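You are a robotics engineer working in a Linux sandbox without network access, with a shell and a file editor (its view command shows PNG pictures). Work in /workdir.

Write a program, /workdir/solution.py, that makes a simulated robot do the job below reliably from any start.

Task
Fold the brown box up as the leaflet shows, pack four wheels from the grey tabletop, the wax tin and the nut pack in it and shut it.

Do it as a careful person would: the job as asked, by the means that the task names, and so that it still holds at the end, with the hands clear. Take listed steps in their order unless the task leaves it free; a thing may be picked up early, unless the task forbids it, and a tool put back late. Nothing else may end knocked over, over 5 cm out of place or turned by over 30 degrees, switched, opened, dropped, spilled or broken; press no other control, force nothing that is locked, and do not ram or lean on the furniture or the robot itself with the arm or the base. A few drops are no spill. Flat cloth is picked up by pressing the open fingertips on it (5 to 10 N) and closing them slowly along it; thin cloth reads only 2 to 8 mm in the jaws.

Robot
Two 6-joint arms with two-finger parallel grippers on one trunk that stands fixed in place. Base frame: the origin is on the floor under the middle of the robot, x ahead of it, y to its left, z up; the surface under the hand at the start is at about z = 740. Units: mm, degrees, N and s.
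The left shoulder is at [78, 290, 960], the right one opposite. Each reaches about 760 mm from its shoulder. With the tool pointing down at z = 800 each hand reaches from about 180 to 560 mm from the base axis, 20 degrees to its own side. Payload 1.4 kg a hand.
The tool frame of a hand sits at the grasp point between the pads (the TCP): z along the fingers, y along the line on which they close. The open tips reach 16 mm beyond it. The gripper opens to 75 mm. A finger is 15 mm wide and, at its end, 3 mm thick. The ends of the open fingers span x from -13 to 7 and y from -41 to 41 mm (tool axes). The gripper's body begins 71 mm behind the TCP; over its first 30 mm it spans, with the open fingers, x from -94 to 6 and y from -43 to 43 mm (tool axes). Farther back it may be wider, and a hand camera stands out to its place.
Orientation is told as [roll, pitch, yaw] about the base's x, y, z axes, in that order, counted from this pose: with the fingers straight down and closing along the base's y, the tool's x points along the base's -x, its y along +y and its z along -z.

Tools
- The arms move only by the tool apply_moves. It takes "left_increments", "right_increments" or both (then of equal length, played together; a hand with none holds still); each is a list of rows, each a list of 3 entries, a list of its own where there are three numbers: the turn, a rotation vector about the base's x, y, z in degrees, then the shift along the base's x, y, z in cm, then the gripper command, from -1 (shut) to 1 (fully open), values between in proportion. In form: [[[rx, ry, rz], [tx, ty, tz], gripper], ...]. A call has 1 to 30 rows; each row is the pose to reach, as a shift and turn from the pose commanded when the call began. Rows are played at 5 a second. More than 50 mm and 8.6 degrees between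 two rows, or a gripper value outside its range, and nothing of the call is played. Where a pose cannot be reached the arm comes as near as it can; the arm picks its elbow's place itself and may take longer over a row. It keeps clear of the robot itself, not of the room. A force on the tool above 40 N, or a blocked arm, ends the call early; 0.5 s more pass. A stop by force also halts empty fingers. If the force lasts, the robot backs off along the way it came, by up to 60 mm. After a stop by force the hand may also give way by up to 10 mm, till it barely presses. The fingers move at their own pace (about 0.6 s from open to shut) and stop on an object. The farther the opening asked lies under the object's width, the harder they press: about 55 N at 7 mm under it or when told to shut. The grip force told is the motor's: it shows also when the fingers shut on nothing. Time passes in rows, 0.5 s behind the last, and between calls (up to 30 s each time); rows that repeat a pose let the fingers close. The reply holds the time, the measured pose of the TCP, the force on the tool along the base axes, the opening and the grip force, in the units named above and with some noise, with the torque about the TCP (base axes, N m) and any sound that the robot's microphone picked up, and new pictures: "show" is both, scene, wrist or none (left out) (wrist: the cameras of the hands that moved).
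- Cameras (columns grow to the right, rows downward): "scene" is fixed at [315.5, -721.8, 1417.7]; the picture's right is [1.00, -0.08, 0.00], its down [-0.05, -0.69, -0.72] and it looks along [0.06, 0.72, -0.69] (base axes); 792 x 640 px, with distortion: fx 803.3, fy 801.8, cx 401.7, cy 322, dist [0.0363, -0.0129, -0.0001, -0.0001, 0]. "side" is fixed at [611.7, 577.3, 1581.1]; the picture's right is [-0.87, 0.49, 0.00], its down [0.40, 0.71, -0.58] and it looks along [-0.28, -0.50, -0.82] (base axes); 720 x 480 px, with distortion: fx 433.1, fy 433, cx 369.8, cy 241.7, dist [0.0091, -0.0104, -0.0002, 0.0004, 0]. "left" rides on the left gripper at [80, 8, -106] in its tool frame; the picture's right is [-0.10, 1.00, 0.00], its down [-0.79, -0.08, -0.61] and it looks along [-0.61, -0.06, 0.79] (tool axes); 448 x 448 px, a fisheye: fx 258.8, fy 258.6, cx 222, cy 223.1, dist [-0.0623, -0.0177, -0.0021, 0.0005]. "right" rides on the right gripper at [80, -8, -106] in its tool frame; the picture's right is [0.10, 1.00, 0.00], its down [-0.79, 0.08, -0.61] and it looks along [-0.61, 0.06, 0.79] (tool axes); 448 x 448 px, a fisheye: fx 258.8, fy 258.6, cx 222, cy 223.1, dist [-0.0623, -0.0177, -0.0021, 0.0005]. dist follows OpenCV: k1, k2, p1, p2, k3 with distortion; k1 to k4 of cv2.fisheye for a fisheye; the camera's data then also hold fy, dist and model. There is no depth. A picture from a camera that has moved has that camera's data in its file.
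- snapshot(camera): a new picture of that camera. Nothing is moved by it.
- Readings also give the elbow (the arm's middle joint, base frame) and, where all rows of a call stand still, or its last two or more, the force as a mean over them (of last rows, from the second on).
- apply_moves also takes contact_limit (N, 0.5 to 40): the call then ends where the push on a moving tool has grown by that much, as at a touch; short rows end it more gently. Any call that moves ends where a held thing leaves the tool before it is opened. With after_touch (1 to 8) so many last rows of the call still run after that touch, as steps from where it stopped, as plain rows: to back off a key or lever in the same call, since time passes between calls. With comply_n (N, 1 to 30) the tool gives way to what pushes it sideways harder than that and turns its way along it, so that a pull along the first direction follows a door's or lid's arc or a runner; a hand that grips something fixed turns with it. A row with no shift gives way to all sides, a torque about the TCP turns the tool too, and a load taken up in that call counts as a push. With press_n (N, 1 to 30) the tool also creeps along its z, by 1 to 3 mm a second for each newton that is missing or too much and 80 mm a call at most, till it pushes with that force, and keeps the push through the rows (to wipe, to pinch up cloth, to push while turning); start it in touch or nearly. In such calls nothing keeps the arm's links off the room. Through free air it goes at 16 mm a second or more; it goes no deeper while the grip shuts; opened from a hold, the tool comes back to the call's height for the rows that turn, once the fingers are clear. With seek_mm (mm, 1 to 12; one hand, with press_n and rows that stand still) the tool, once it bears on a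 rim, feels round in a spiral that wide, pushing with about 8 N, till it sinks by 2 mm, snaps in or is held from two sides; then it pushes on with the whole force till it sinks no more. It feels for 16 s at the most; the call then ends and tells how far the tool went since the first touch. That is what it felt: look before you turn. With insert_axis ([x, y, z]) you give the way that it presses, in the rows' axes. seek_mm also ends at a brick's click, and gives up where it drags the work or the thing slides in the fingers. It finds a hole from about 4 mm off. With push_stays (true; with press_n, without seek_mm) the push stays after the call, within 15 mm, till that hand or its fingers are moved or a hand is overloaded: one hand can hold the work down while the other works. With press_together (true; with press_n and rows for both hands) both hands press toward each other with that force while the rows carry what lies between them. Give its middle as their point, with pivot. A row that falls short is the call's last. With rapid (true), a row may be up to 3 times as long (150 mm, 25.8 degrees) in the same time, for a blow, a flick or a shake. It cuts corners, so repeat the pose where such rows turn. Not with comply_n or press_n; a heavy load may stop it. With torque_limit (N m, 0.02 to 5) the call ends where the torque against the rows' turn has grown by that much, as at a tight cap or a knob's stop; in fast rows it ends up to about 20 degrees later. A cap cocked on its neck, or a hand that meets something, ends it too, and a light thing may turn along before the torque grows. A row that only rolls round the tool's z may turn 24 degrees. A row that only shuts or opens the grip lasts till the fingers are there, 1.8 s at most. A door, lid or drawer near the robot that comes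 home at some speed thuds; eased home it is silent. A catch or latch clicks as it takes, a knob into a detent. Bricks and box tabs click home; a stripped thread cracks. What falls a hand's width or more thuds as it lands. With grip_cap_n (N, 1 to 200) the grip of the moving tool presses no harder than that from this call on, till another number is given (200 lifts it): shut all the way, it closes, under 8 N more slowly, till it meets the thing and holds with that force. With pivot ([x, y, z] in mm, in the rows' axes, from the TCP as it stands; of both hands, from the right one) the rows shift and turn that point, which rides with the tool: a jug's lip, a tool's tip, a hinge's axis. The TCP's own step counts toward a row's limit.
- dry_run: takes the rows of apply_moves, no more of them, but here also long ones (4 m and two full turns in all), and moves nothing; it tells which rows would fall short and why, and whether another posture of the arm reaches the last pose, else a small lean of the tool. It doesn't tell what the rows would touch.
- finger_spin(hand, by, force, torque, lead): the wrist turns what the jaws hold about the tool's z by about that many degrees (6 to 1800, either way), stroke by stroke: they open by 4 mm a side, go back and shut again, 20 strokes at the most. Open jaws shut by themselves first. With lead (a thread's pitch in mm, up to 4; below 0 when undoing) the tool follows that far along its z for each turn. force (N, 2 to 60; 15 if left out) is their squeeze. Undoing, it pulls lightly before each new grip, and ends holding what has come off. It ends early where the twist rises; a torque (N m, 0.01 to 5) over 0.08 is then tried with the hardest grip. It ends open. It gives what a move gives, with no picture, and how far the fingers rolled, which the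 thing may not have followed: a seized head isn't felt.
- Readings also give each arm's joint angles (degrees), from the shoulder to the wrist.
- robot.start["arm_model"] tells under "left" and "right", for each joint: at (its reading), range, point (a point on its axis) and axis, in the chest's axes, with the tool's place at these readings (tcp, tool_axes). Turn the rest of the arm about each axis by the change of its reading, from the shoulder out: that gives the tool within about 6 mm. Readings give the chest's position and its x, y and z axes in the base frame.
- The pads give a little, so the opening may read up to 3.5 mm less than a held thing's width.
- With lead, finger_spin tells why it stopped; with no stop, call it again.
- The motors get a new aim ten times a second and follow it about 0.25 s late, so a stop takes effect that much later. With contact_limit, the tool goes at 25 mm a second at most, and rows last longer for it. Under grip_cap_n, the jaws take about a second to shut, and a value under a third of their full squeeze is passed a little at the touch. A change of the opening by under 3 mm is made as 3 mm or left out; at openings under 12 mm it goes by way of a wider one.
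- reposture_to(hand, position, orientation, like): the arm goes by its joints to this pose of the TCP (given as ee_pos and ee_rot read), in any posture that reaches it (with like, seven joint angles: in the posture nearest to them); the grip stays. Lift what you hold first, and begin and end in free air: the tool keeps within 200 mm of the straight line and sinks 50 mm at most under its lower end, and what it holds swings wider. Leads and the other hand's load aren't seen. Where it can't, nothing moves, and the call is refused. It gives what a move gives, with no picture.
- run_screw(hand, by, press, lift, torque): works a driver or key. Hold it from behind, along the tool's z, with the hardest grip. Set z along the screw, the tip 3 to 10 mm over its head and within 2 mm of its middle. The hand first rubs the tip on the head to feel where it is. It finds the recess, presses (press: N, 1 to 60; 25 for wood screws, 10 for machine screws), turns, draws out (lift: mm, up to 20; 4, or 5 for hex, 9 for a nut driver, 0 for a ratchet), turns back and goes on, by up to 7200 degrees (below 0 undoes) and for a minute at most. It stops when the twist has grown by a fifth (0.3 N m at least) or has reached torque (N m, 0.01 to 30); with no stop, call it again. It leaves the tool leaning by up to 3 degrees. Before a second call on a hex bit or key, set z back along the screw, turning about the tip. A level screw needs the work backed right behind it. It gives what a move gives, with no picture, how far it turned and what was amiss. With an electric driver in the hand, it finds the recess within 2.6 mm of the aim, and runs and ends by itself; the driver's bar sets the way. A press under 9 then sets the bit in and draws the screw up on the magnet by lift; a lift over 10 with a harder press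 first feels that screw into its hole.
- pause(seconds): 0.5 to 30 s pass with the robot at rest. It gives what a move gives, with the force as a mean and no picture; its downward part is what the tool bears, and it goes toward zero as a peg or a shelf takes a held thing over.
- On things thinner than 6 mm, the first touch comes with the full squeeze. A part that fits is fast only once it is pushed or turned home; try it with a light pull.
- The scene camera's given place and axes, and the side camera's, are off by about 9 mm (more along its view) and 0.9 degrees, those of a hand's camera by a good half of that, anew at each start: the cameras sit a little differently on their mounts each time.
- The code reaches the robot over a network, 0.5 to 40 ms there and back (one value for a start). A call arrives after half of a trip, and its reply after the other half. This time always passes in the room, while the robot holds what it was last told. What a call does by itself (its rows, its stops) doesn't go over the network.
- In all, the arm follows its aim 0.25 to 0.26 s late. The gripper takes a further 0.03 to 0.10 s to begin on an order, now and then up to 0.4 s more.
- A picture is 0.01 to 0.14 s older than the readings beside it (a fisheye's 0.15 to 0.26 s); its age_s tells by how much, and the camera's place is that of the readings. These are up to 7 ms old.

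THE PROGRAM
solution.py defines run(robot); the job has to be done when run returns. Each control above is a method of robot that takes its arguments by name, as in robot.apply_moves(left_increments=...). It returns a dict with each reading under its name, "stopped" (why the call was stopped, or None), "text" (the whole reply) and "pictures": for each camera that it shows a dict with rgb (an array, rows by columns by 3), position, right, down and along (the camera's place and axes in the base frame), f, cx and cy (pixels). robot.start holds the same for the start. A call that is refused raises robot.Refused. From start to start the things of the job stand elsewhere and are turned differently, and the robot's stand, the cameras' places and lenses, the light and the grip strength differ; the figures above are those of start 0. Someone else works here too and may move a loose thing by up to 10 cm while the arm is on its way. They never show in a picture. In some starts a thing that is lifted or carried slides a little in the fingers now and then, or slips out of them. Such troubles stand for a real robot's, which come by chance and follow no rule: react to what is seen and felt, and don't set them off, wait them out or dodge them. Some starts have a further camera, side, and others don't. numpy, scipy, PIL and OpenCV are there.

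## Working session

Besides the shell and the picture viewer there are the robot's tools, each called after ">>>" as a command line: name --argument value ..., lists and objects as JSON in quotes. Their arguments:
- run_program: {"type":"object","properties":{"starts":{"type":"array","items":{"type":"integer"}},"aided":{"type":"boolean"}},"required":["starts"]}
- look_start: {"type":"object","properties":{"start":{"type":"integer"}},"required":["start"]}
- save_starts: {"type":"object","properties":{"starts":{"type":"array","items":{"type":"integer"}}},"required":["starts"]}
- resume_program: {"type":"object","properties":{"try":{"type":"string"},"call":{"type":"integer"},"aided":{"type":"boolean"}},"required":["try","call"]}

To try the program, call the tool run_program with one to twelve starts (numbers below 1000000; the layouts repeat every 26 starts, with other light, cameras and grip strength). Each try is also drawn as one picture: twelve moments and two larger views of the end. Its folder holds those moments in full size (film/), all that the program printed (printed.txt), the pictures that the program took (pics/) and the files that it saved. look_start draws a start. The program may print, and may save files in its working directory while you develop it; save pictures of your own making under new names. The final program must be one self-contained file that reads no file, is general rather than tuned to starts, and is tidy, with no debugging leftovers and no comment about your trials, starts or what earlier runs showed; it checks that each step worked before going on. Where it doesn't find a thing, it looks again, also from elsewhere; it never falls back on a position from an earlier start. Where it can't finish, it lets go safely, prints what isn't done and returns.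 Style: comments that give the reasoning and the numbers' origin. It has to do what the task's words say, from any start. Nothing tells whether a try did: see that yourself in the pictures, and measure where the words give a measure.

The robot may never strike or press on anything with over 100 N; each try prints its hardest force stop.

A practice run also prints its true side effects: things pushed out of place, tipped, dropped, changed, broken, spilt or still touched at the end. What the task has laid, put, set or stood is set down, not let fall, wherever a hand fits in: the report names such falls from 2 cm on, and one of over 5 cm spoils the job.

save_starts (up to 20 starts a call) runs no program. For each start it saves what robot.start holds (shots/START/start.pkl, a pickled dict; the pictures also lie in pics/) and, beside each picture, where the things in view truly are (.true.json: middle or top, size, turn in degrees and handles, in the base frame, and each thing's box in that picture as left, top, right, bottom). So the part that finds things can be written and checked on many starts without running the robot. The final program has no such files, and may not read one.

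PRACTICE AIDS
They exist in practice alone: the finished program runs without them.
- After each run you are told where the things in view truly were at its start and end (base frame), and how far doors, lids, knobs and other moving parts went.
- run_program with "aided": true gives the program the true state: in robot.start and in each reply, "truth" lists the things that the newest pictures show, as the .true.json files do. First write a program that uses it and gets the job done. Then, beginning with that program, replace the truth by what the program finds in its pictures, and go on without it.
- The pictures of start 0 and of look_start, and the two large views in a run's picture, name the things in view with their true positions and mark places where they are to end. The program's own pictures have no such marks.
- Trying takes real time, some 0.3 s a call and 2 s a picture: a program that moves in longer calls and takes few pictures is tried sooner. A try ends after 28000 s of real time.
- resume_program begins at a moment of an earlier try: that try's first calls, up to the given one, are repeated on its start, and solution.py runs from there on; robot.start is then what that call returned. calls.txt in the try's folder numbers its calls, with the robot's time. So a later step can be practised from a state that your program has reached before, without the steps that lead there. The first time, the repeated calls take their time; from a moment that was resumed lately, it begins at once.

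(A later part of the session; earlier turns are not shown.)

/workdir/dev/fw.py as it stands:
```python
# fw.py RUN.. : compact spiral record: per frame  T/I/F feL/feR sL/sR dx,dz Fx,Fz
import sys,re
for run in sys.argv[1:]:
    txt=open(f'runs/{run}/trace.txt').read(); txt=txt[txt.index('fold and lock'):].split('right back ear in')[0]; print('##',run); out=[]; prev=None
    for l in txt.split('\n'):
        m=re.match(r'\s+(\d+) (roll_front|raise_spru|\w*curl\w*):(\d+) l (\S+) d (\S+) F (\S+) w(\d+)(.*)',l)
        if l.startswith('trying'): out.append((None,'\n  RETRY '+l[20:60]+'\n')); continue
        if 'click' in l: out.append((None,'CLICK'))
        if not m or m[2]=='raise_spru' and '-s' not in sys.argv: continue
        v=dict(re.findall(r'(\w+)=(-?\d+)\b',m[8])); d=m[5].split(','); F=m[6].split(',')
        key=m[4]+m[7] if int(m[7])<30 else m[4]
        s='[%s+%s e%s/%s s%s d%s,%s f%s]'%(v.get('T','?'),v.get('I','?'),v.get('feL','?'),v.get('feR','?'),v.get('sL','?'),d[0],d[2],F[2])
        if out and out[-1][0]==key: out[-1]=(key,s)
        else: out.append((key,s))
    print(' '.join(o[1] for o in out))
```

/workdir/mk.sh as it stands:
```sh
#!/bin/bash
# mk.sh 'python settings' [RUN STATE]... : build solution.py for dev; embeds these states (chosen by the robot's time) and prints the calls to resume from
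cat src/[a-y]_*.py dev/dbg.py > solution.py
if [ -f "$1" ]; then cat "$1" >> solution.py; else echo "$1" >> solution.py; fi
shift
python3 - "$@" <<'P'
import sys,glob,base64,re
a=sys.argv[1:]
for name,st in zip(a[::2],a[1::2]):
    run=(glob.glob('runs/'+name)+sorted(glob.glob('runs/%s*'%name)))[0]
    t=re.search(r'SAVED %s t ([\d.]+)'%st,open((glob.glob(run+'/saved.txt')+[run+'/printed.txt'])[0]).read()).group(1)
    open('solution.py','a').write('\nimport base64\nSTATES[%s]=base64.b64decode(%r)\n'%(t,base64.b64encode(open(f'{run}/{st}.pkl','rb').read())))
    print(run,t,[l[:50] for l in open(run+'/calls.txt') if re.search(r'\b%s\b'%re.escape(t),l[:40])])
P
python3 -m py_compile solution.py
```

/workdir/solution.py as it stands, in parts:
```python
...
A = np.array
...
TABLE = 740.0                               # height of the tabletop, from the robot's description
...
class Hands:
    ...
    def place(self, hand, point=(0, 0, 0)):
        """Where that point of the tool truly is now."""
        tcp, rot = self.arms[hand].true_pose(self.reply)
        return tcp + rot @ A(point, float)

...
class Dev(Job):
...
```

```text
truly, at the start (base frame, mm): brown box middle [301.0, -27.0, 741.0], turned -106.0 degrees; wheel middle [355.0, 201.0, 754.0], turned -101.0 degrees; brown box inside top [303.0, -27.0, 743.0], turned -106.0 degrees; wheel middle [463.0, 333.0, 754.0], turned -37.0 degrees; wheel middle [458.0, 186.0, 754.0], turned -50.0 degrees; wheel middle [347.0, 301.0, 754.0], turned -54.0 degrees; wax tin middle [410.0, -340.0, 753.0], turned -79.0 degrees; nut pack middle [493.0, -322.0, 751.0], turned -51.0 degrees; brown box left side middle [340.0, 104.0, 741.0], turned to 0.0 degrees (shut 90.0, open 0.0); brown box left front ear middle [237.0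, 134.0, 741.0], turned to -0.0 degrees (shut 90.0, open 0.0); brown box back wall middle [403.0, -57.0, 741.0], turned to -0.0 degrees (shut 90.0, open 0.0); brown box right side middle [262.0, -157.0, 741.0], turned to 0.0 degrees (shut 90.0, open 0.0); brown box right back ear middle [364.0, -187.0, 741.0], turned to 0.0 degrees (shut 90.0, open 0.0); brown box left back ear middle [441.0, 74.0, 741.0], turned to 0.0 degrees (shut 90.0, open 0.0); brown box front wall middle [199.0, 3.0, 741.0], turned to -0.0 degrees (shut 90.0, open 0.0); brown box right front ear middle [159.0, -127.0, 741.0], turned to -0.0 degrees (shut 90.0, open 0.0)
truly, at the end (base frame, mm): brown box middle [445.0, -74.0, 742.0], turned -142.0 degrees; wheel middle [365.0, 395.0, 754.0], turned -61.0 degrees; brown box inside top [446.0, -75.0, 743.0], turned -142.0 degrees; wheel middle [459.0, 235.0, 754.0], turned -38.0 degrees; wheel middle [347.0, 301.0, 754.0], turned -54.0 degrees; wax tin middle [405.0, -410.0, 753.0], turned -87.0 degrees; nut pack middle [365.0, -489.0, 751.0], turned -123.0 degrees; wheel middle [463.0, 333.0, 754.0], turned -37.0 degrees; brown box right back ear middle [421.0, -227.0, 766.0], turned to -2.4 degrees (shut 90.0, open 0.0); brown box right lid wing middle [475.0, -318.0, 742.0], turned to 1.2 degrees (shut 90.0, open 0.0); brown box wall top middle [397.0, -12.0, 790.0], turned to 91.8 degrees (shut 90.0, open 0.0); brown box left front ear middle [462.0, 38.0, 766.0], turned to 89.6 degrees (shut 90.0, open 0.0); brown box front wall middle [395.0, -9.0, 766.0], turned to 89.4 degrees (shut 90.0, open 0.0); brown box right side middle [357.0, -143.0, 766.0], turned to 89.5 degrees (shut 90.0, open 0.0); brown box inner wall middle [399.0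, -15.0, 766.0], turned to 87.3 degrees (shut 90.0, open 0.0); brown box left side middle [533.0, -6.0, 766.0], turned to 89.5 degrees (shut 90.0, open 0.0)
truly, parts that move: brown box left side turns from 90 (shut) to 0 (open) degrees: 0 at the start, 0 to 139 on the way, 89.5 at the end; brown box left front ear turns from 90 (shut) to 0 (open) degrees: -0 at the start, -6.7 to 158.1 on the way, 89.6 at the end; brown box back wall turns from 90 (shut) to 0 (open) degrees: -0 at the start, -0.6 to 4.4 on the way, -0 at the end; brown box right side turns from 90 (shut) to 0 (open) degrees: 0 at the start, 0 to 140.7 on the way, 89.5 at the end; brown box right back ear turns from 90 (shut) to 0 (open) degrees: 0 at the start, -11.8 to 45.1 on the way, -2.4 at the end; brown box left back ear turns from 90 (shut) to 0 (open) degrees: 0 at the start, -6.8 to 1.2 on the way, -1 at the end; brown box front wall turns from 90 (shut) to 0 (open) degrees: -0 at the start, -0 to 91.4 on the way, 89.4 at the end; brown box right front ear turns from 90 (shut) to 0 (open) degrees: -0 at the start, -9.7 to 157 on the way, 89.6 at the end
ALL DONE 590.6

start 3008: the program ran to its end; ended at 559 s after 273 calls; force stops 0; side effects: none; picture: runs/075_start3008/film.png
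truly, at the start (base frame, mm): brown box middle [318.0, -8.0, 741.0], turned -89.0 degrees; wheel middle [461.0, 366.0, 754.0], turned -66.0 degrees; brown box inside top [320.0, -8.0, 743.0], turned -89.0 degrees; wheel middle [317.0, 309.0, 754.0], turned -54.0 degrees; wheel middle [265.0, 203.0, 754.0], turned -77.0 degrees; wheel middle [468.0, 241.0, 754.0], turned -55.0 degrees; wax tin middle [308.0, -276.0, 753.0], turned 166.0 degrees; nut pack middle [397.0, -317.0, 751.0], turned 1.0 degrees; brown box front wall middle [212.0, -10.0, 741.0], turned to -0.0 degrees (shut 90.0, open 0.0); brown box wall top middle [184.0, -11.0, 741.0], turned to -0.0 degrees (shut 90.0, open 0.0); brown box right side middle [321.0, -144.0, 741.0], turned to 0.0 degrees (shut 90.0, open 0.0); brown box right front ear middle [214.0, -146.0, 741.0], turned to -0.0 degrees (shut 90.0, open 0.0); brown box inner wall middle [156.0, -11.0, 741.0], turned to -0.0 degrees (shut 90.0, open 0.0); brown box back wall middle [424.0, -5.0, 741.0], turned to -0.0 degrees (shut 90.0, open 0.0); brown box right back ear middle [427.0, -141.0, 741.0], turned to 0.0 degrees (shut 90.0, open 0.0); brown box left side middle [315.0, 129.0, 741.0], turned to 0.0 degrees (shut 90.0, open 0.0)
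truly, at the end (base frame, mm): brown box middle [431.0, -54.0, 742.0], turned -140.0 degrees; wheel middle [270.0, 408.0, 754.0], turned 48.0 degrees; brown box inside top [432.0, -56.0, 743.0], turned -140.0 degrees; wheel middle [317.0, 309.0, 754.0], turned -54.0 degrees; wheel middle [468.0, 241.0, 754.0], turned -55.0 degrees; wax tin middle [345.0, -473.0, 753.0], turned 92.0 degrees; nut pack middle [399.0, -390.0, 751.0], turned 73.0 degrees; wheel middle [461.0, 366.0, 754.0], turned -66.0 degrees; brown box right back ear middle [412.0, -208.0, 766.0], turned to -2.4 degrees (shut 90.0, open 0.0); brown box right lid wing middle [470.0, -297.0, 742.0], turned to 1.3 degrees (shut 90.0, open 0.0); brown box wall top middle [381.0, 6.0, 790.0], turned to 91.1 degrees (shut 90.0, open 0.0); brown box right side middle [346.0, -126.0, 766.0], turned to 89.4 degrees (shut 90.0, open 0.0); brown box front wall middle [379.0, 8.0, 766.0], turned to 89.4 degrees (shut 90.0, open 0.0); brown box inner wall middle [383.0, 3.0, 766.0], turned to 88.0 degrees (shut 90.0, open 0.0); brown box back wall middle [499.0, -136.0, 742.0], turned to -0.0 degrees (shut 90.0, open 0.0); brown box left side middle [517.0, 17.0, 766.0], turned to 89.4 degrees (shut 90.0, open 0.0)
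truly, parts that move: brown box front wall turns from 90 (shut) to 0 (open) degrees: -0 at the start, -0 to 91.5 on the way, 89.4 at the end; brown box wall top turns from 90 (shut) to 0 (open) degrees: -0 at the start, -0 to 91.1 on the way, 91.1 at the end; brown box right side turns from 90 (shut) to 0 (open) degrees: 0 at the start, 0 to 140.9 on the way, 89.4 at the end; brown box right front ear turns from 90 (shut) to 0 (open) degrees: -0 at the start, -10.3 to 157.7 on the way, 89.6 at the end; brown box inner wall turns from 90 (shut) to 0 (open) degrees: -0 at the start, -0 to 111.8 on the way, 88 at the end; brown box back wall turns from 90 (shut) to 0 (open) degrees: -0 at the start, -0.5 to 4.3 on the way, -0 at the end; brown box right back ear turns from 90 (shut) to 0 (open) degrees: 0 at the start, -12.4 to 45.4 on the way, -2.4 at the end; brown box left side turns from 90 (shut) to 0 (open) degrees: 0 at the start, 0 to 138.9 on the way, 89.4 at the end
ALL DONE 559.4

start 3009: the program ran to its end; ended at 517 s after 256 calls; force stops 0; side effects: none; picture: runs/075_start3009/film.png
truly, at the start (base frame, mm): brown box middle [355.0, 39.0, 741.0], turned -84.0 degrees; wheel middle [410.0, 240.0, 754.0], turned -90.0 degrees; brown box inside top [357.0, 40.0, 743.0], turned -84.0 degrees; wheel middle [515.0, 245.0, 754.0], turned -56.0 degrees; wheel middle [451.0, 399.0, 754.0], turned -44.0 degrees; wheel middle [323.0, 308.0, 754.0], turned -81.0 degrees; wax tin middle [368.0, -288.0, 753.0], turned 16.0 degrees; nut pack middle [428.0, -179.0, 751.0], turned 158.0 degrees; brown box front wall middle [249.0, 28.0, 741.0], turned to -0.0 degrees (shut 90.0, open 0.0); brown box right front ear middle [263.0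, -108.0, 741.0], turned to -0.0 degrees (shut 90.0, open 0.0); brown box wall top middle [222.0, 25.0, 741.0], turned to -0.0 degrees (shut 90.0, open 0.0); brown box left side middle [340.0, 175.0, 741.0], turned to 0.0 degrees (shut 90.0, open 0.0); brown box inner wall middle [194.0, 22.0, 741.0], turned to -0.0 degrees (shut 90.0, open 0.0); brown box right side middle [370.0, -96.0, 741.0], turned to 0.0 degrees (shut 90.0, open 0.0); brown box left front ear middle [233.0, 163.0, 741.0], turned to -0.0 degrees (shut 90.0, open 0.0); brown box left back ear middle [445.0, 186.0, 741.0], turned to 0.0 degrees (shut 90.0, open 0.0)
truly, at the end (base frame, mm): brown box middle [451.0, -73.0, 742.0], turned -142.0 degrees; wheel middle [410.0, 240.0, 754.0], turned -90.0 degrees; brown box inside top [452.0, -75.0, 743.0], turned -142.0 degrees; wheel middle [515.0, 245.0, 754.0], turned -56.0 degrees; wheel middle [451.0, 399.0, 754.0], turned -44.0 degrees; wheel middle [323.0, 308.0, 754.0], turned -81.0 degrees; wax tin middle [374.0, -408.0, 753.0], turned -4.0 degrees; nut pack middle [449.0, -463.0, 751.0], turned -114.0 degrees; brown box right back ear middle [427.0, -226.0, 766.0], turned to -2.5 degrees (shut 90.0, open 0.0); brown box right lid wing middle [481.0, -317.0, 742.0], turned to 1.2 degrees (shut 90.0, open 0.0); brown box wall top middle [403.0, -12.0, 790.0], turned to 91.3 degrees (shut 90.0, open 0.0); brown box right side middle [363.0, -142.0, 766.0], turned to 89.4 degrees (shut 90.0, open 0.0); brown box front wall middle [401.0, -9.0, 766.0], turned to 89.4 degrees (shut 90.0, open 0.0); brown box inner wall middle [405.0, -15.0, 766.0], turned to 87.8 degrees (shut 90.0, open 0.0); brown box left side middle [539.0, -5.0, 766.0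], turned to 89.4 degrees (shut 90.0, open 0.0); brown box back wall middle [516.0, -157.0, 742.0], turned to -0.0 degrees (shut 90.0, open 0.0)
truly, parts that move: brown box front wall turns from 90 (shut) to 0 (open) degrees: -0 at the start, -0 to 91.5 on the way, 89.4 at the end; brown box right front ear turns from 90 (shut) to 0 (open) degrees: -0 at the start, -9.9 to 157.4 on the way, 89.7 at the end; brown box wall top turns from 90 (shut) to 0 (open) degrees: -0 at the start, -0 to 91.3 on the way, 91.3 at the end; brown box left side turns from 90 (shut) to 0 (open) degrees: 0 at the start, 0 to 138.4 on the way, 89.4 at the end; brown box inner wall turns from 90 (shut) to 0 (open) degrees: -0 at the start, -0 to 111 on the way, 87.8 at the end; brown box right side turns from 90 (shut) to 0 (open) degrees: 0 at the start, 0 to 140.8 on the way, 89.4 at the end; brown box left front ear turns from 90 (shut) to 0 (open) degrees: -0 at the start, -5.8 to 155.4 on the way, 89.6 at the end; brown box left back ear turns from 90 (shut) to 0 (open) degrees: 0 at the start, -5.9 to 1.3 on the way, -0.9 at the end
ALL DONE 517.5

start 3010: the program ran to its end; ended at 578 s after 279 calls; force stops 0; side effects: none; picture: runs/075_start3010/film.png
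truly, at the start (base frame, mm): brown box middle [399.0, -23.0, 741.0], turned -107.0 degrees; wheel middle [542.0, 283.0, 754.0], turned -27.0 degrees; brown box inside top [401.0, -23.0, 743.0], turned -107.0 degrees; wheel middle [550.0, 170.0, 754.0], turned -78.0 degrees; wheel middle [374.0, 299.0, 754.0], turned -40.0 degrees; wheel middle [442.0, 192.0, 754.0], turned -123.0 degrees; wax tin middle [620.0, -297.0, 753.0], turned -27.0 degrees; nut pack middle [481.0, -293.0, 751.0], turned 40.0 degrees; brown box left front ear middle [336.0, 139.0, 741.0], turned to -0.0 degrees (shut 90.0, open 0.0); brown box left side middle [438.0, 108.0, 741.0], turned to 0.0 degrees (shut 90.0, open 0.0); brown box right front ear middle [257.0, -122.0, 741.0], turned to -0.0 degrees (shut 90.0, open 0.0); brown box front wall middle [297.0, 8.0, 741.0], turned to -0.0 degrees (shut 90.0, open 0.0); brown box wall top middle [271.0, 16.0, 741.0], turned to -0.0 degrees (shut 90.0, open 0.0); brown box inner wall middle [244.0, 24.0, 741.0], turned to -0.0 degrees (shut 90.0, open 0.0); brown box right side middle [360.0, -153.0, 741.0], turned to 0.0 degrees (shut 90.0, open 0.0); brown box left back ear middle [540.0, 77.0, 741.0], turned to 0.0 degrees (shut 90.0, open 0.0)
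truly, at the end (base frame, mm): brown box middle [446.0, -57.0, 741.0], turned -141.0 degrees; wheel middle [453.0, 246.0, 754.0], turned -112.0 degrees; brown box inside top [448.0, -58.0, 743.0], turned -141.0 degrees; wheel middle [411.0, 385.0, 754.0], turned -75.0 degrees; wheel middle [309.0, 367.0, 754.0], turned 22.0 degrees; wheel middle [374.0, 299.0, 754.0], turned -40.0 degrees; wax tin middle [412.0, -473.0, 753.0], turned -58.0 degrees; nut pack middle [449.0, -391.0, 751.0], turned 74.0 degrees; brown box right back ear middle [427.0, -210.0, 766.0], turned to -0.9 degrees (shut 90.0, open 0.0); brown box right lid wing middle [483.0, -299.0, 742.0], turned to 1.2 degrees (shut 90.0, open 0.0); brown box wall top middle [397.0, 4.0, 790.0], turned to 90.6 degrees (shut 90.0, open 0.0); brown box front wall middle [395.0, 6.0, 766.0], turned to 89.4 degrees (shut 90.0, open 0.0); brown box right side middle [360.0, -128.0, 766.0], turned to 89.3 degrees (shut 90.0, open 0.0); brown box inner wall middle [399.0, 1.0, 766.0], turned to 88.5 degrees (shut 90.0, open 0.0); brown box left side middle [533.0, 14.0, 766.0], turned to 89.3 degrees (shut 90.0, open 0.0); brown box back wall middle [514.0, -139.0, 741.0], turned to 0.0 degrees (shut 90.0, open 0.0)
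truly, parts that move: brown box left front ear turns from 90 (shut) to 0 (open) degrees: -0 at the start, -6.9 to 159.4 on the way, 89.6 at the end; brown box left side turns from 90 (shut) to 0 (open) degrees: 0 at the start, 0 to 139.3 on the way, 89.3 at the end; brown box right front ear turns from 90 (shut) to 0 (open) degrees: -0 at the start, -8.6 to 156.6 on the way, 89.6 at the end; brown box front wall turns from 90 (shut) to 0 (open) degrees: -0 at the start, -0.1 to 91.4 on the way, 89.4 at the end; brown box wall top turns from 90 (shut) to 0 (open) degrees: -0 at the start, -0 to 90.6 on the way, 90.6 at the end; brown box inner wall turns from 90 (shut) to 0 (open) degrees: -0 at the start, -0 to 111.3 on the way, 88.5 at the end; brown box right side turns from 90 (shut) to 0 (open) degrees: 0 at the start, 0 to 140.1 on the way, 89.3 at the end; brown box left back ear turns from 90 (shut) to 0 (open) degrees: 0 at the start, -7.1 to 1.4 on the way, -1 at the end
ALL DONE 577.8

start 3012: the program ran to its end; ended at 595 s after 291 calls; force stops 0; side effects: none; picture: runs/075_start3012/film.png
truly, at the start (base frame, mm): brown box middle [453.0, -149.0, 741.0], turned -103.0 degrees; wheel middle [530.0, 73.0, 754.0], turned -78.0 degrees; brown box inside top [455.0, -150.0, 743.0], turned -103.0 degrees; wheel middle [442.0, 207.0, 754.0], turned -79.0 degrees; wheel middle [530.0, 217.0, 754.0], turned -47.0 degrees; wheel middle [358.0, 82.0, 754.0], turned -89.0 degrees; wax tin middle [348.0, -372.0, 753.0], turned -42.0 degrees; nut pack middle [426.0, -410.0, 751.0], turned 62.0 degrees; brown box right side middle [422.0, -282.0, 741.0], turned to 0.0 degrees (shut 90.0, open 0.0); brown box right front ear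 middle [318.0, -258.0, 741.0], turned to -0.0 degrees (shut 90.0, open 0.0); brown box front wall middle [349.0, -125.0, 741.0], turned to -0.0 degrees (shut 90.0, open 0.0); brown box wall top middle [322.0, -119.0, 741.0], turned to -0.0 degrees (shut 90.0, open 0.0); brown box right back ear middle [526.0, -305.0, 741.0], turned to 0.0 degrees (shut 90.0, open 0.0); brown box inner wall middle [296.0, -113.0, 741.0], turned to -0.0 degrees (shut 90.0, open 0.0); brown box back wall middle [557.0, -173.0, 741.0], turned to -0.0 degrees (shut 90.0, open 0.0); brown box left side middle [484.0, -17.0, 741.0], turned to 0.0 degrees (shut 90.0, open 0.0)
truly, at the end (base frame, mm): brown box middle [452.0, -74.0, 742.0], turned -142.0 degrees; wheel middle [344.0, 237.0, 754.0], turned -62.0 degrees; brown box inside top [453.0, -75.0, 743.0], turned -142.0 degrees; wheel middle [442.0, 256.0, 754.0], turned -75.0 degrees; wheel middle [405.0, 337.0, 754.0], turned -21.0 degrees; wheel middle [303.0, 337.0, 754.0], turned -1.0 degrees; wax tin middle [351.0, -468.0, 753.0], turned -64.0 degrees; nut pack middle [426.0, -410.0, 751.0], turned 62.0 degrees; brown box right back ear middle [428.0, -226.0, 766.0], turned to -2.5 degrees (shut 90.0, open 0.0); brown box right lid wing middle [482.0, -317.0, 742.0], turned to 1.1 degrees (shut 90.0, open 0.0); brown box wall top middle [404.0, -12.0, 791.0], turned to 90.1 degrees (shut 90.0, open 0.0); brown box right side middle [364.0, -142.0, 766.0], turned to 89.3 degrees (shut 90.0, open 0.0); brown box front wall middle [402.0, -9.0, 766.0], turned to 89.4 degrees (shut 90.0, open 0.0); brown box inner wall middle [407.0, -15.0, 766.0], turned to 89.0 degrees (shut 90.0, open 0.0); brown box back wall middle [518.0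, -157.0, 742.0], turned to -0.0 degrees (shut 90.0, open 0.0); brown box left side middle [541.0, -5.0, 766.0], turned to 89.3 degrees (shut 90.0, open 0.0)
truly, parts that move: brown box right side turns from 90 (shut) to 0 (open) degrees: 0 at the start, 0 to 141.7 on the way, 89.3 at the end; brown box right front ear turns from 90 (shut) to 0 (open) degrees: -0 at the start, -11.9 to 156.7 on the way, 89.8 at the end; brown box front wall turns from 90 (shut) to 0 (open) degrees: -0 at the start, -0 to 91.4 on the way, 89.4 at the end; brown box wall top turns from 90 (shut) to 0 (open) degrees: -0 at the start, -0 to 91.8 on the way, 90.1 at the end; brown box right back ear turns from 90 (shut) to 0 (open) degrees: 0 at the start, -14.2 to 48.7 on the way, -2.5 at the end; brown box inner wall turns from 90 (shut) to 0 (open) degrees: -0 at the start, -0 to 111 on the way, 89 at the end; brown box back wall turns from 90 (shut) to 0 (open) degrees: -0 at the start, -0.8 to 4 on the way, -0 at the end; brown box left side turns from 90 (shut) to 0 (open) degrees: 0 at the start, 0 to 138.5 on the way, 89.3 at the end
ALL DONE 594.5

start 3013: the program ran to its end; ended at 581 s after 277 calls; force stops 0; side effects: none; picture: runs/075_start3013/film.png
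truly, at the start (base frame, mm): brown box middle [374.0, 26.0, 741.0], turned -122.0 degrees; wheel middle [519.0, 330.0, 754.0], turned -25.0 degrees; brown box inside top [375.0, 25.0, 743.0], turned -122.0 degrees; wheel middle [426.0, 321.0, 754.0], turned -97.0 degrees; wheel middle [491.0, 233.0, 754.0], turned -74.0 degrees; wheel middle [410.0, 240.0, 754.0], turned -90.0 degrees; wax tin middle [595.0, -299.0, 753.0], turned -30.0 degrees; nut pack middle [447.0, -372.0, 751.0], turned 153.0 degrees; brown box left front ear middle [355.0, 199.0, 741.0], turned to -0.0 degrees (shut 90.0, open 0.0); brown box wall top middle [260.0, 98.0, 741.0], turned to -0.0 degrees (shut 90.0, open 0.0); brown box inner wall middle [237.0, 112.0, 741.0], turned to -0.0 degrees (shut 90.0, open 0.0); brown box left side middle [446.0, 141.0, 741.0], turned to 0.0 degrees (shut 90.0, open 0.0); brown box front wall middle [284.0, 83.0, 741.0], turned to -0.0 degrees (shut 90.0, open 0.0); brown box left back ear middle [536.0, 85.0, 741.0], turned to 0.0 degrees (shut 90.0, open 0.0); brown box right back ear middle [391.0, -145.0, 741.0], turned to 0.0 degrees (shut 90.0, open 0.0); brown box right lid wing middle [485.0, -193.0, 741.0], turned to 0.0 degrees (shut 90.0, open 0.0)
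truly, at the end (base frame, mm): brown box middle [448.0, -68.0, 742.0], turned -142.0 degrees; wheel middle [368.0, 398.0, 754.0], turned -16.0 degrees; brown box inside top [449.0, -70.0, 743.0], turned -142.0 degrees; wheel middle [426.0, 321.0, 754.0], turned -97.0 degrees; wheel middle [491.0, 233.0, 754.0], turned -74.0 degrees; wheel middle [410.0, 240.0, 754.0], turned -90.0 degrees; wax tin middle [448.0, -467.0, 753.0], turned -55.0 degrees; nut pack middle [367.0, -404.0, 751.0], turned -111.0 degrees; brown box right back ear middle [425.0, -221.0, 766.0], turned to -2.5 degrees (shut 90.0, open 0.0); brown box right lid wing middle [480.0, -311.0, 742.0], turned to 1.1 degrees (shut 90.0, open 0.0); brown box wall top middle [399.0, -7.0, 791.0], turned to 90.5 degrees (shut 90.0, open 0.0); brown box front wall middle [397.0, -4.0, 766.0], turned to 89.4 degrees (shut 90.0, open 0.0); brown box right side middle [360.0, -138.0, 766.0], turned to 89.3 degrees (shut 90.0, open 0.0); brown box inner wall middle [402.0, -10.0, 766.0], turned to 88.7 degrees (shut 90.0, open 0.0); brown box left side middle [536.0, 1.0, 766.0], turned to 89.3 degrees (shut 90.0, open 0.0); brown box back wall middle [514.0, -152.0, 742.0], turned to -0.0 degrees (shut 90.0, open 0.0)
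truly, parts that move: brown box left front ear turns from 90 (shut) to 0 (open) degrees: -0 at the start, -5.1 to 157 on the way, 89.6 at the end; brown box wall top turns from 90 (shut) to 0 (open) degrees: -0 at the start, -0 to 90.5 on the way, 90.5 at the end; brown box inner wall turns from 90 (shut) to 0 (open) degrees: -0 at the start, -0 to 112.1 on the way, 88.7 at the end; brown box left side turns from 90 (shut) to 0 (open) degrees: 0 at the start, 0 to 138 on the way, 89.3 at the end; brown box front wall turns from 90 (shut) to 0 (open) degrees: -0 at the start, -0 to 91.4 on the way, 89.4 at the end; brown box left back ear turns from 90 (shut) to 0 (open) degrees: 0 at the start, -5.3 to 1.3 on the way, -1 at the end; brown box right back ear turns from 90 (shut) to 0 (open) degrees: 0 at the start, -11.6 to 47.4 on the way, -2.5 at the end; brown box right lid wing turns from 90 (shut) to 0 (open) degrees: 0 at the start, 0 to 1.2 on the way, 1.1 at the end
ALL DONE 581.1
```

```bash
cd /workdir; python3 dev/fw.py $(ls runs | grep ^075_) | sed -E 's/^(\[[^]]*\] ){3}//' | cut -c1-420
```

```text
## 075_start121
[45+12 e100/113 s79 d-5,-5 f3] [63+8 e102/110 s83 d2,-3 f2] [63+10 e99/109 s84 d6,6 f5] [64+21 e99/106 s85 d3,4 f10] [64+34 e98/102 s86 d1,5 f10] [81+46 e94/94 s88 d1,-5 f2] [90+55 e92/92 s89 d1,-10 f-0] [92+60 e90/90 s89 d0,-3 f-2] [92+65 e90/90 s89 d0,-6 f1] [82+81 e91/91 s89 d2,-5 f0] [70+106 e90/90 s88 d-1,-4 f-0] [70+106 e90/90 s88 d-2,-8 f0] [68+112 e90/90 s88 d-1,-8 f-0] CLICK
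## 075_start2002
[48+12 e102/113 s79 d-6,-7 f4] [65+9 e104/111 s83 d-1,-5 f2] [64+9 e100/109 s84 d5,6 f6] [66+20 e100/106 s85 d3,5 f7] [68+30 e100/101 s86 d-0,4 f11] [73+44 e97/97 s89 d0,1 f8] [88+50 e93/93 s89 d-0,-4 f8] [90+60 e92/91 s89 d-1,-4 f4] [93+66 e90/90 s90 d-2,-4 f3] [81+84 e90/90 s89 d1,-4 f2] [70+104 e91/90 s88 d-1,-6 f2] [68+112 e90/90 s88 d-0,-5 f0] CLICK
## 075_start2011
[47+12 e98/112 s80 d-5,-5 f7] [58+15 e99/112 s83 d-6,-6 f6] [60+20 e99/109 s84 d-4,0 f8] [63+24 e99/106 s84 d4,5 f7] [61+39 e98/102 s85 d1,5 f12] [74+55 e94/94 s88 d1,-5 f7] [75+69 e93/93 s88 d2,-7 f2] [75+76 e92/92 s88 d1,-2 f1] [76+82 e91/90 s88 d1,-4 f4] [69+100 e90/90 s88 d1,-4 f-0] [70+108 e90/90 s88 d-1,-4 f2] [70+110 e90/90 s88 d1,-3 f0] CLICK
## 075_start2020
[49+12 e100/112 s80 d-4,-6 f5] [65+8 e102/110 s84 d1,-3 f3] [67+10 e101/109 s84 d6,5 f6] [68+25 e101/104 s86 d3,3 f9] [64+39 e100/100 s86 d2,5 f12] [83+48 e93/93 s89 d1,-5 f7] [87+58 e92/92 s89 d2,-8 f1] [88+63 e90/90 s89 d3,-3 f-0] [90+70 e90/90 s89 d1,-5 f4] [78+88 e91/91 s88 d3,-4 f2] [70+106 e90/90 s88 d2,-6 f2] [70+110 e90/90 s88 d2,-6 f-1] CLICK
## 075_start3004
[46+13 e99/113 s80 d-5,-5 f4] [58+15 e99/110 s83 d0,-2 f3] [59+18 e99/110 s83 d5,5 f7] [61+32 e98/105 s84 d2,2 f8] [58+48 e97/101 s85 d-0,3 f9] [71+66 e90/89 s87 d-1,-9 f1] [76+69 e90/89 s88 d-1,-8 f0] [78+74 e91/90 s88 d-0,-1 f-1] [80+79 e90/90 s88 d-1,-5 f3] [70+99 e90/90 s88 d0,-4 f0] [70+107 e90/90 s88 d-0,-6 f2] [69+111 e90/90 s88 d0,-5 f-1] CLICK
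## 075_start3005
[46+13 e99/111 s80 d-4,-5 f6] [62+12 e102/111 s83 d-4,-5 f3] [63+10 e101/110 s84 d5,6 f3] [66+19 e101/108 s85 d2,5 f8] [65+34 e100/101 s86 d-1,4 f12] [89+45 e93/93 s89 d-1,-12 f0] [94+51 e92/92 s90 d-2,-10 f1] [96+56 e90/90 s90 d-3,-2 f-3] [91+68 e90/90 s89 d-4,-5 f3] [82+82 e90/91 s89 d-2,-4 f3] [70+104 e91/91 s88 d-3,-5 f3] [69+111 e90/90 s88 d-3,-4 f1] CLICK
## 075_start3006
[43+12 e100/113 s78 d-6,-5 f5] [61+9 e102/111 s82 d2,-2 f3] [63+10 e102/109 s84 d7,5 f6] [69+19 e102/105 s86 d5,2 f7] [76+21 e102/101 s88 d3,4 f10] [67+48 e99/99 s89 d3,3 f9] [85+55 e93/93 s89 d3,-6 f7] [87+64 e92/92 s89 d2,-5 f5] [90+70 e90/90 s89 d2,-6 f3] [84+81 e90/90 s89 d4,-5 f2] [70+106 e90/90 s88 d1,-7 f2] [69+111 e90/90 s88 d1,-6 f0] CLICK
## 075_start3008
[48+13 e99/115 s81 d-6,-5 f5] [57+18 e100/115 s83 d-9,-5 f11] [57+32 e99/109 s84 d-7,-3 f9] [60+32 e100/107 s84 d3,4 f6] [55+51 e98/102 s85 d-0,4 f9] [79+56 e93/93 s88 d1,-9 f0] [87+60 e90/90 s89 d-0,-12 f-1] [89+66 e90/90 s89 d-2,-5 f-3] [78+85 e90/90 s88 d-3,-10 f1] [73+99 e90/90 s88 d-3,-12 f-2] [70+107 e90/90 s88 d-2,-11 f0] [68+112 e90/90 s88 d-3,-11 f-2] CLICK
## 075_start3009
[46+12 e99/116 s80 d-5,-6 f6] [56+14 e100/115 s82 d-8,-6 f11] [58+23 e100/112 s83 d-9,-1 f11] [62+26 e101/109 s84 d4,5 f6] [63+36 e100/102 s86 d3,5 f10] [81+55 e90/90 s88 d3,-9 f1] [85+58 e92/92 s89 d3,-6 f1] [90+60 e90/90 s89 d2,-1 f0] [90+66 e90/90 s89 d2,-3 f5] [84+80 e90/91 s89 d4,-2 f3] [71+101 e90/90 s88 d3,-2 f3] [69+111 e90/90 s88 d3,-1 f1] CLICK
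## 075_start3010
[46+12 e101/112 s79 d-5,-5 f4] [64+9 e103/111 s83 d1,-3 f3] [65+10 e100/109 s84 d7,5 f8] [68+21 e100/103 s86 d4,3 f7] [72+28 e100/100 s87 d1,5 f10] [66+52 e97/98 s88 d2,3 f8] [82+59 e93/93 s89 d2,-6 f6] [84+69 e92/92 s89 d1,-6 f0] [86+75 e90/90 s89 d-1,-8 f0] [73+98 e90/90 s88 d-1,-6 f-1] [70+108 e90/90 s88 d-2,-10 f1] [69+111 e90/90 s88 d-1,-9 f-1] CLICK
## 075_start3012
[47+12 e99/113 s80 d-5,-6 f6] [59+13 e100/112 s83 d-7,-5 f7] [61+17 e100/111 s84 d-8,0 f9] [63+24 e100/108 s84 d-3,5 f7] [64+38 e99/101 s86 d-0,3 f11] [77+53 e94/94 s88 d2,-7 f3] [89+56 e93/92 s89 d1,-11 f2] [90+61 e91/91 s89 d1,-5 f1] [90+68 e90/90 s89 d-0,-3 f2] [84+80 e91/91 s89 d2,-3 f3] [73+96 e92/92 s88 d2,-2 f2] [71+100 e91/91 s88 d1,-2 f4] [69+111 e90/90 s88 d1,-1 f1] CLICK
## 075_start3013
[44+13 e101/111 s78 d-3,-5 f4] [62+10 e104/111 s82 d1,-3 f4] [63+10 e102/109 s83 d6,5 f6] [70+16 e103/107 s85 d3,3 f7] [76+18 e104/103 s88 d1,5 f10] [64+47 e101/101 s88 d2,5 f11] [80+67 e89/89 s88 d-0,-19 f1] [79+76 e89/90 s88 d-1,-6 f-4] [73+90 e90/90 s88 d-1,-12 f-1] [72+100 e90/90 s88 d-2,-12 f-2] [70+107 e90/90 s88 d-3,-12 f-2] [70+108 e90/90 s88 d-4,-12 f-1] [68+112 e90/90 s88 d-3,-11 f-2] CLICK
```

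```bash
cd /workdir; cat dev/set058.py; grep -n "def roll_front_wall" -A22 solution.py | grep -n "follow\|braced\|check_hold"; sed -n 385,437p src/b_see.py
```

```text
Dev.trace=1; TRACE={"roll_front_wall":2,"raise_sprung_wall":2}
def FAULT(s,f,paths):
    k=int(round(abs(s.r.start['left_ee_pos'][0])*10))%6
    if f.f_code.co_name!='roll_front_wall' or 'left' not in paths: return False
    a=paths['left'][0]
    return (k==0 and a.opening==24) or (k==1 and a.place[2]<TABLE+70)
8:1788-        self.follow("left", [self.curling(bend) for bend in range(24, 61, 12) if bend > start])
10:1790-        self.follow("left", [self.curling(bend) for bend in range(72, 121, 12) if bend > start - 12], ways=Z)
13:1793-        self.follow("left", [astride(36, 24, 10), astride(31, 19, 8)], most=18, ways=Z)
16:1796-            self.braced("left", astride(max(opening, 9), 20, down, lean).but(opening=opening), yielding=True, rest=2)
17:1797-        self.check_hold("left", "front wall", DOUBLE_WALL)
            return cv2.matchTemplate(np.pad(card, rim), silhouette(self.angles(), rot, middle, view.eye), cv2.TM_CCORR)

        cover = A([sum(covered(view, card, turn((yaw + more) * Z)) for view, card in zip(views, maps)) for more in turns])
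        k, i, j = np.unravel_index(cover.argmax(), cover.shape)
        nearby = cover[np.abs(turns) <= 3, rim - 2:rim + 3, rim - 2:rim + 3]
        if cover.max() > nearby.max() + 30 * len(views):        # 30 map cells: one long edge off by 2 mm
            self.assume_box(middle[0] + (i - rim) * MAP_STEP, middle[1] + (j - rim) * MAP_STEP, yaw + turns[k], 22, 4)

    def support(self, view, card, angles):
        """How well a view bears out these crease angles: up to 1 for each sample of a cut edge that shows as a step
        in colour (15 % tells one from grain and flutes), as much less for each that doesn't, and a tenth for each map cell."""
        _, points, along, normals = self.outline(view, panel_frames(angles, *self.box()), cuts=True)
        patches = (view.pixels(points)[:, None, None] + normals[:, None, None] * np.arange(-2.5, 2.6)[:, None, None]
                   + along[:, None, None] * A([[-2.5], [0], [2.5]]))
        colours = np.stack([sample(view.log_rgb[..., i], patches) for i in range(3)], -1).mean(2)
        step = np.linalg.norm(colours[:, 2:] - colours[:, :-2], axis=-1).max(1, initial=1e-6)
        edges = np.clip(np.log2(step / 0.15), -1, 1) * np.minimum(np.linalg.norm(along, axis=1), 1)
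        return edges.sum() + 0.1 * (card * silhouette(angles, *self.box(), view.eye)).sum()

    def scan(self, views, maps, name):
        """The angle of a crease that suits the views best. Chance edges are worth some 10, so another angle
        must be better than the one believed by that much, and by twice that if it is far from it."""
        angles, candidates = self.angles(), np.arange(-3, 100, 3.0)
        support = A([sum(self.support(view, card, {**angles, name: angle}) for view, card in zip(views, maps)) for angle in candidates])
        return candidates[np.argmax(support - np.interp(np.abs(candidates - angles[name]), [0, 12, 60], [0, 10, 20]))]

    def found_as(self, shape, views, maps, distance, angle):
        """The belief that results if the box is sought in that shape: how well it is borne out, the share of
        its outline that was met, and itself."""
        trial = copy.deepcopy(self)
        for name, value, spread in shape:
            trial.assume_crease(name, value, spread)
        trial.seek(views, maps, distance, angle)
        share = trial.fit(views)
        return sum(trial.support(view, card, trial.angles()) for view, card in zip(views, maps)), share, trial

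    def track(self, views, creases=(), distance=130, angle=30):
        """Find the box, and the angles of these creases, in new views. Nothing is changed unless it is found:
        a right fit meets over 70 % of the outline in the best view, a wrong one under 60 %."""
        search = views, [self.card_map(view) for view in views], distance, angle
        if creases in RESTING_SHAPES:
            shapes = [[(name, value, 8) for name, value in zip(creases, shape)] for shape in RESTING_SHAPES[creases]]
            _, share, trial = max((self.found_as(shape, *search) for shape in shapes), key=lambda found: found[0])
        else:
            _, share, trial = self.found_as([], *search)
            for name in creases:
                trial.assume_crease(name, trial.scan(*search[:2], name), 2)
            if creases:
                _, share, trial = self.found_as([(name, trial.angles()[name], 2) for name in creases], *search)
        if share > 0.65:
            self.x, self.cov = trial.x, trial.cov
        return share > 0.65
```

```bash
cd /workdir; cat > dev/set076.py <<'EOF'
Dev.trace=1; TRACE={"roll_front_wall":2,"raise_sprung_wall":2}; STOP=7
def FAULT(s,f,paths):
    x=[t for t in s.r.start['truth'] if t['name']=='brown box'][0]['centre'][0]
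    k=int(np.argmin(np.abs(A([312,385,359,318,355,453,374,399])-x)))
    if 'left' not in paths: return False
    a=paths['left'][0]
    if k==5: return f.f_code.co_name=='lock_front_wall'
    if f.f_code.co_name!='roll_front_wall': return False
    return [a.place[2]<TABLE+70, a.place[2]<TABLE+46, a.opening==36, a.opening==24, a.opening==12, 0, a.opening==31, a.opening==17][k]
EOF
./mk.sh dev/set076.py; tail -12 solution.py | head -3
```

```text
            print(traceback.format_exc()[-220:],loud=True); print(traceback.format_exc()); print('FAILED',name); return
        if i==0 and not FAKE: print('  box',d.b.x[POSE],'true',d.r.t.get('box'),'errors',d.b.joint_error('left'),d.b.joint_error('right'))
    d.stage=i+(STOP is None); d.save('s%d'%d.stage); print('ALL DONE',d.h.reply['time'])
```

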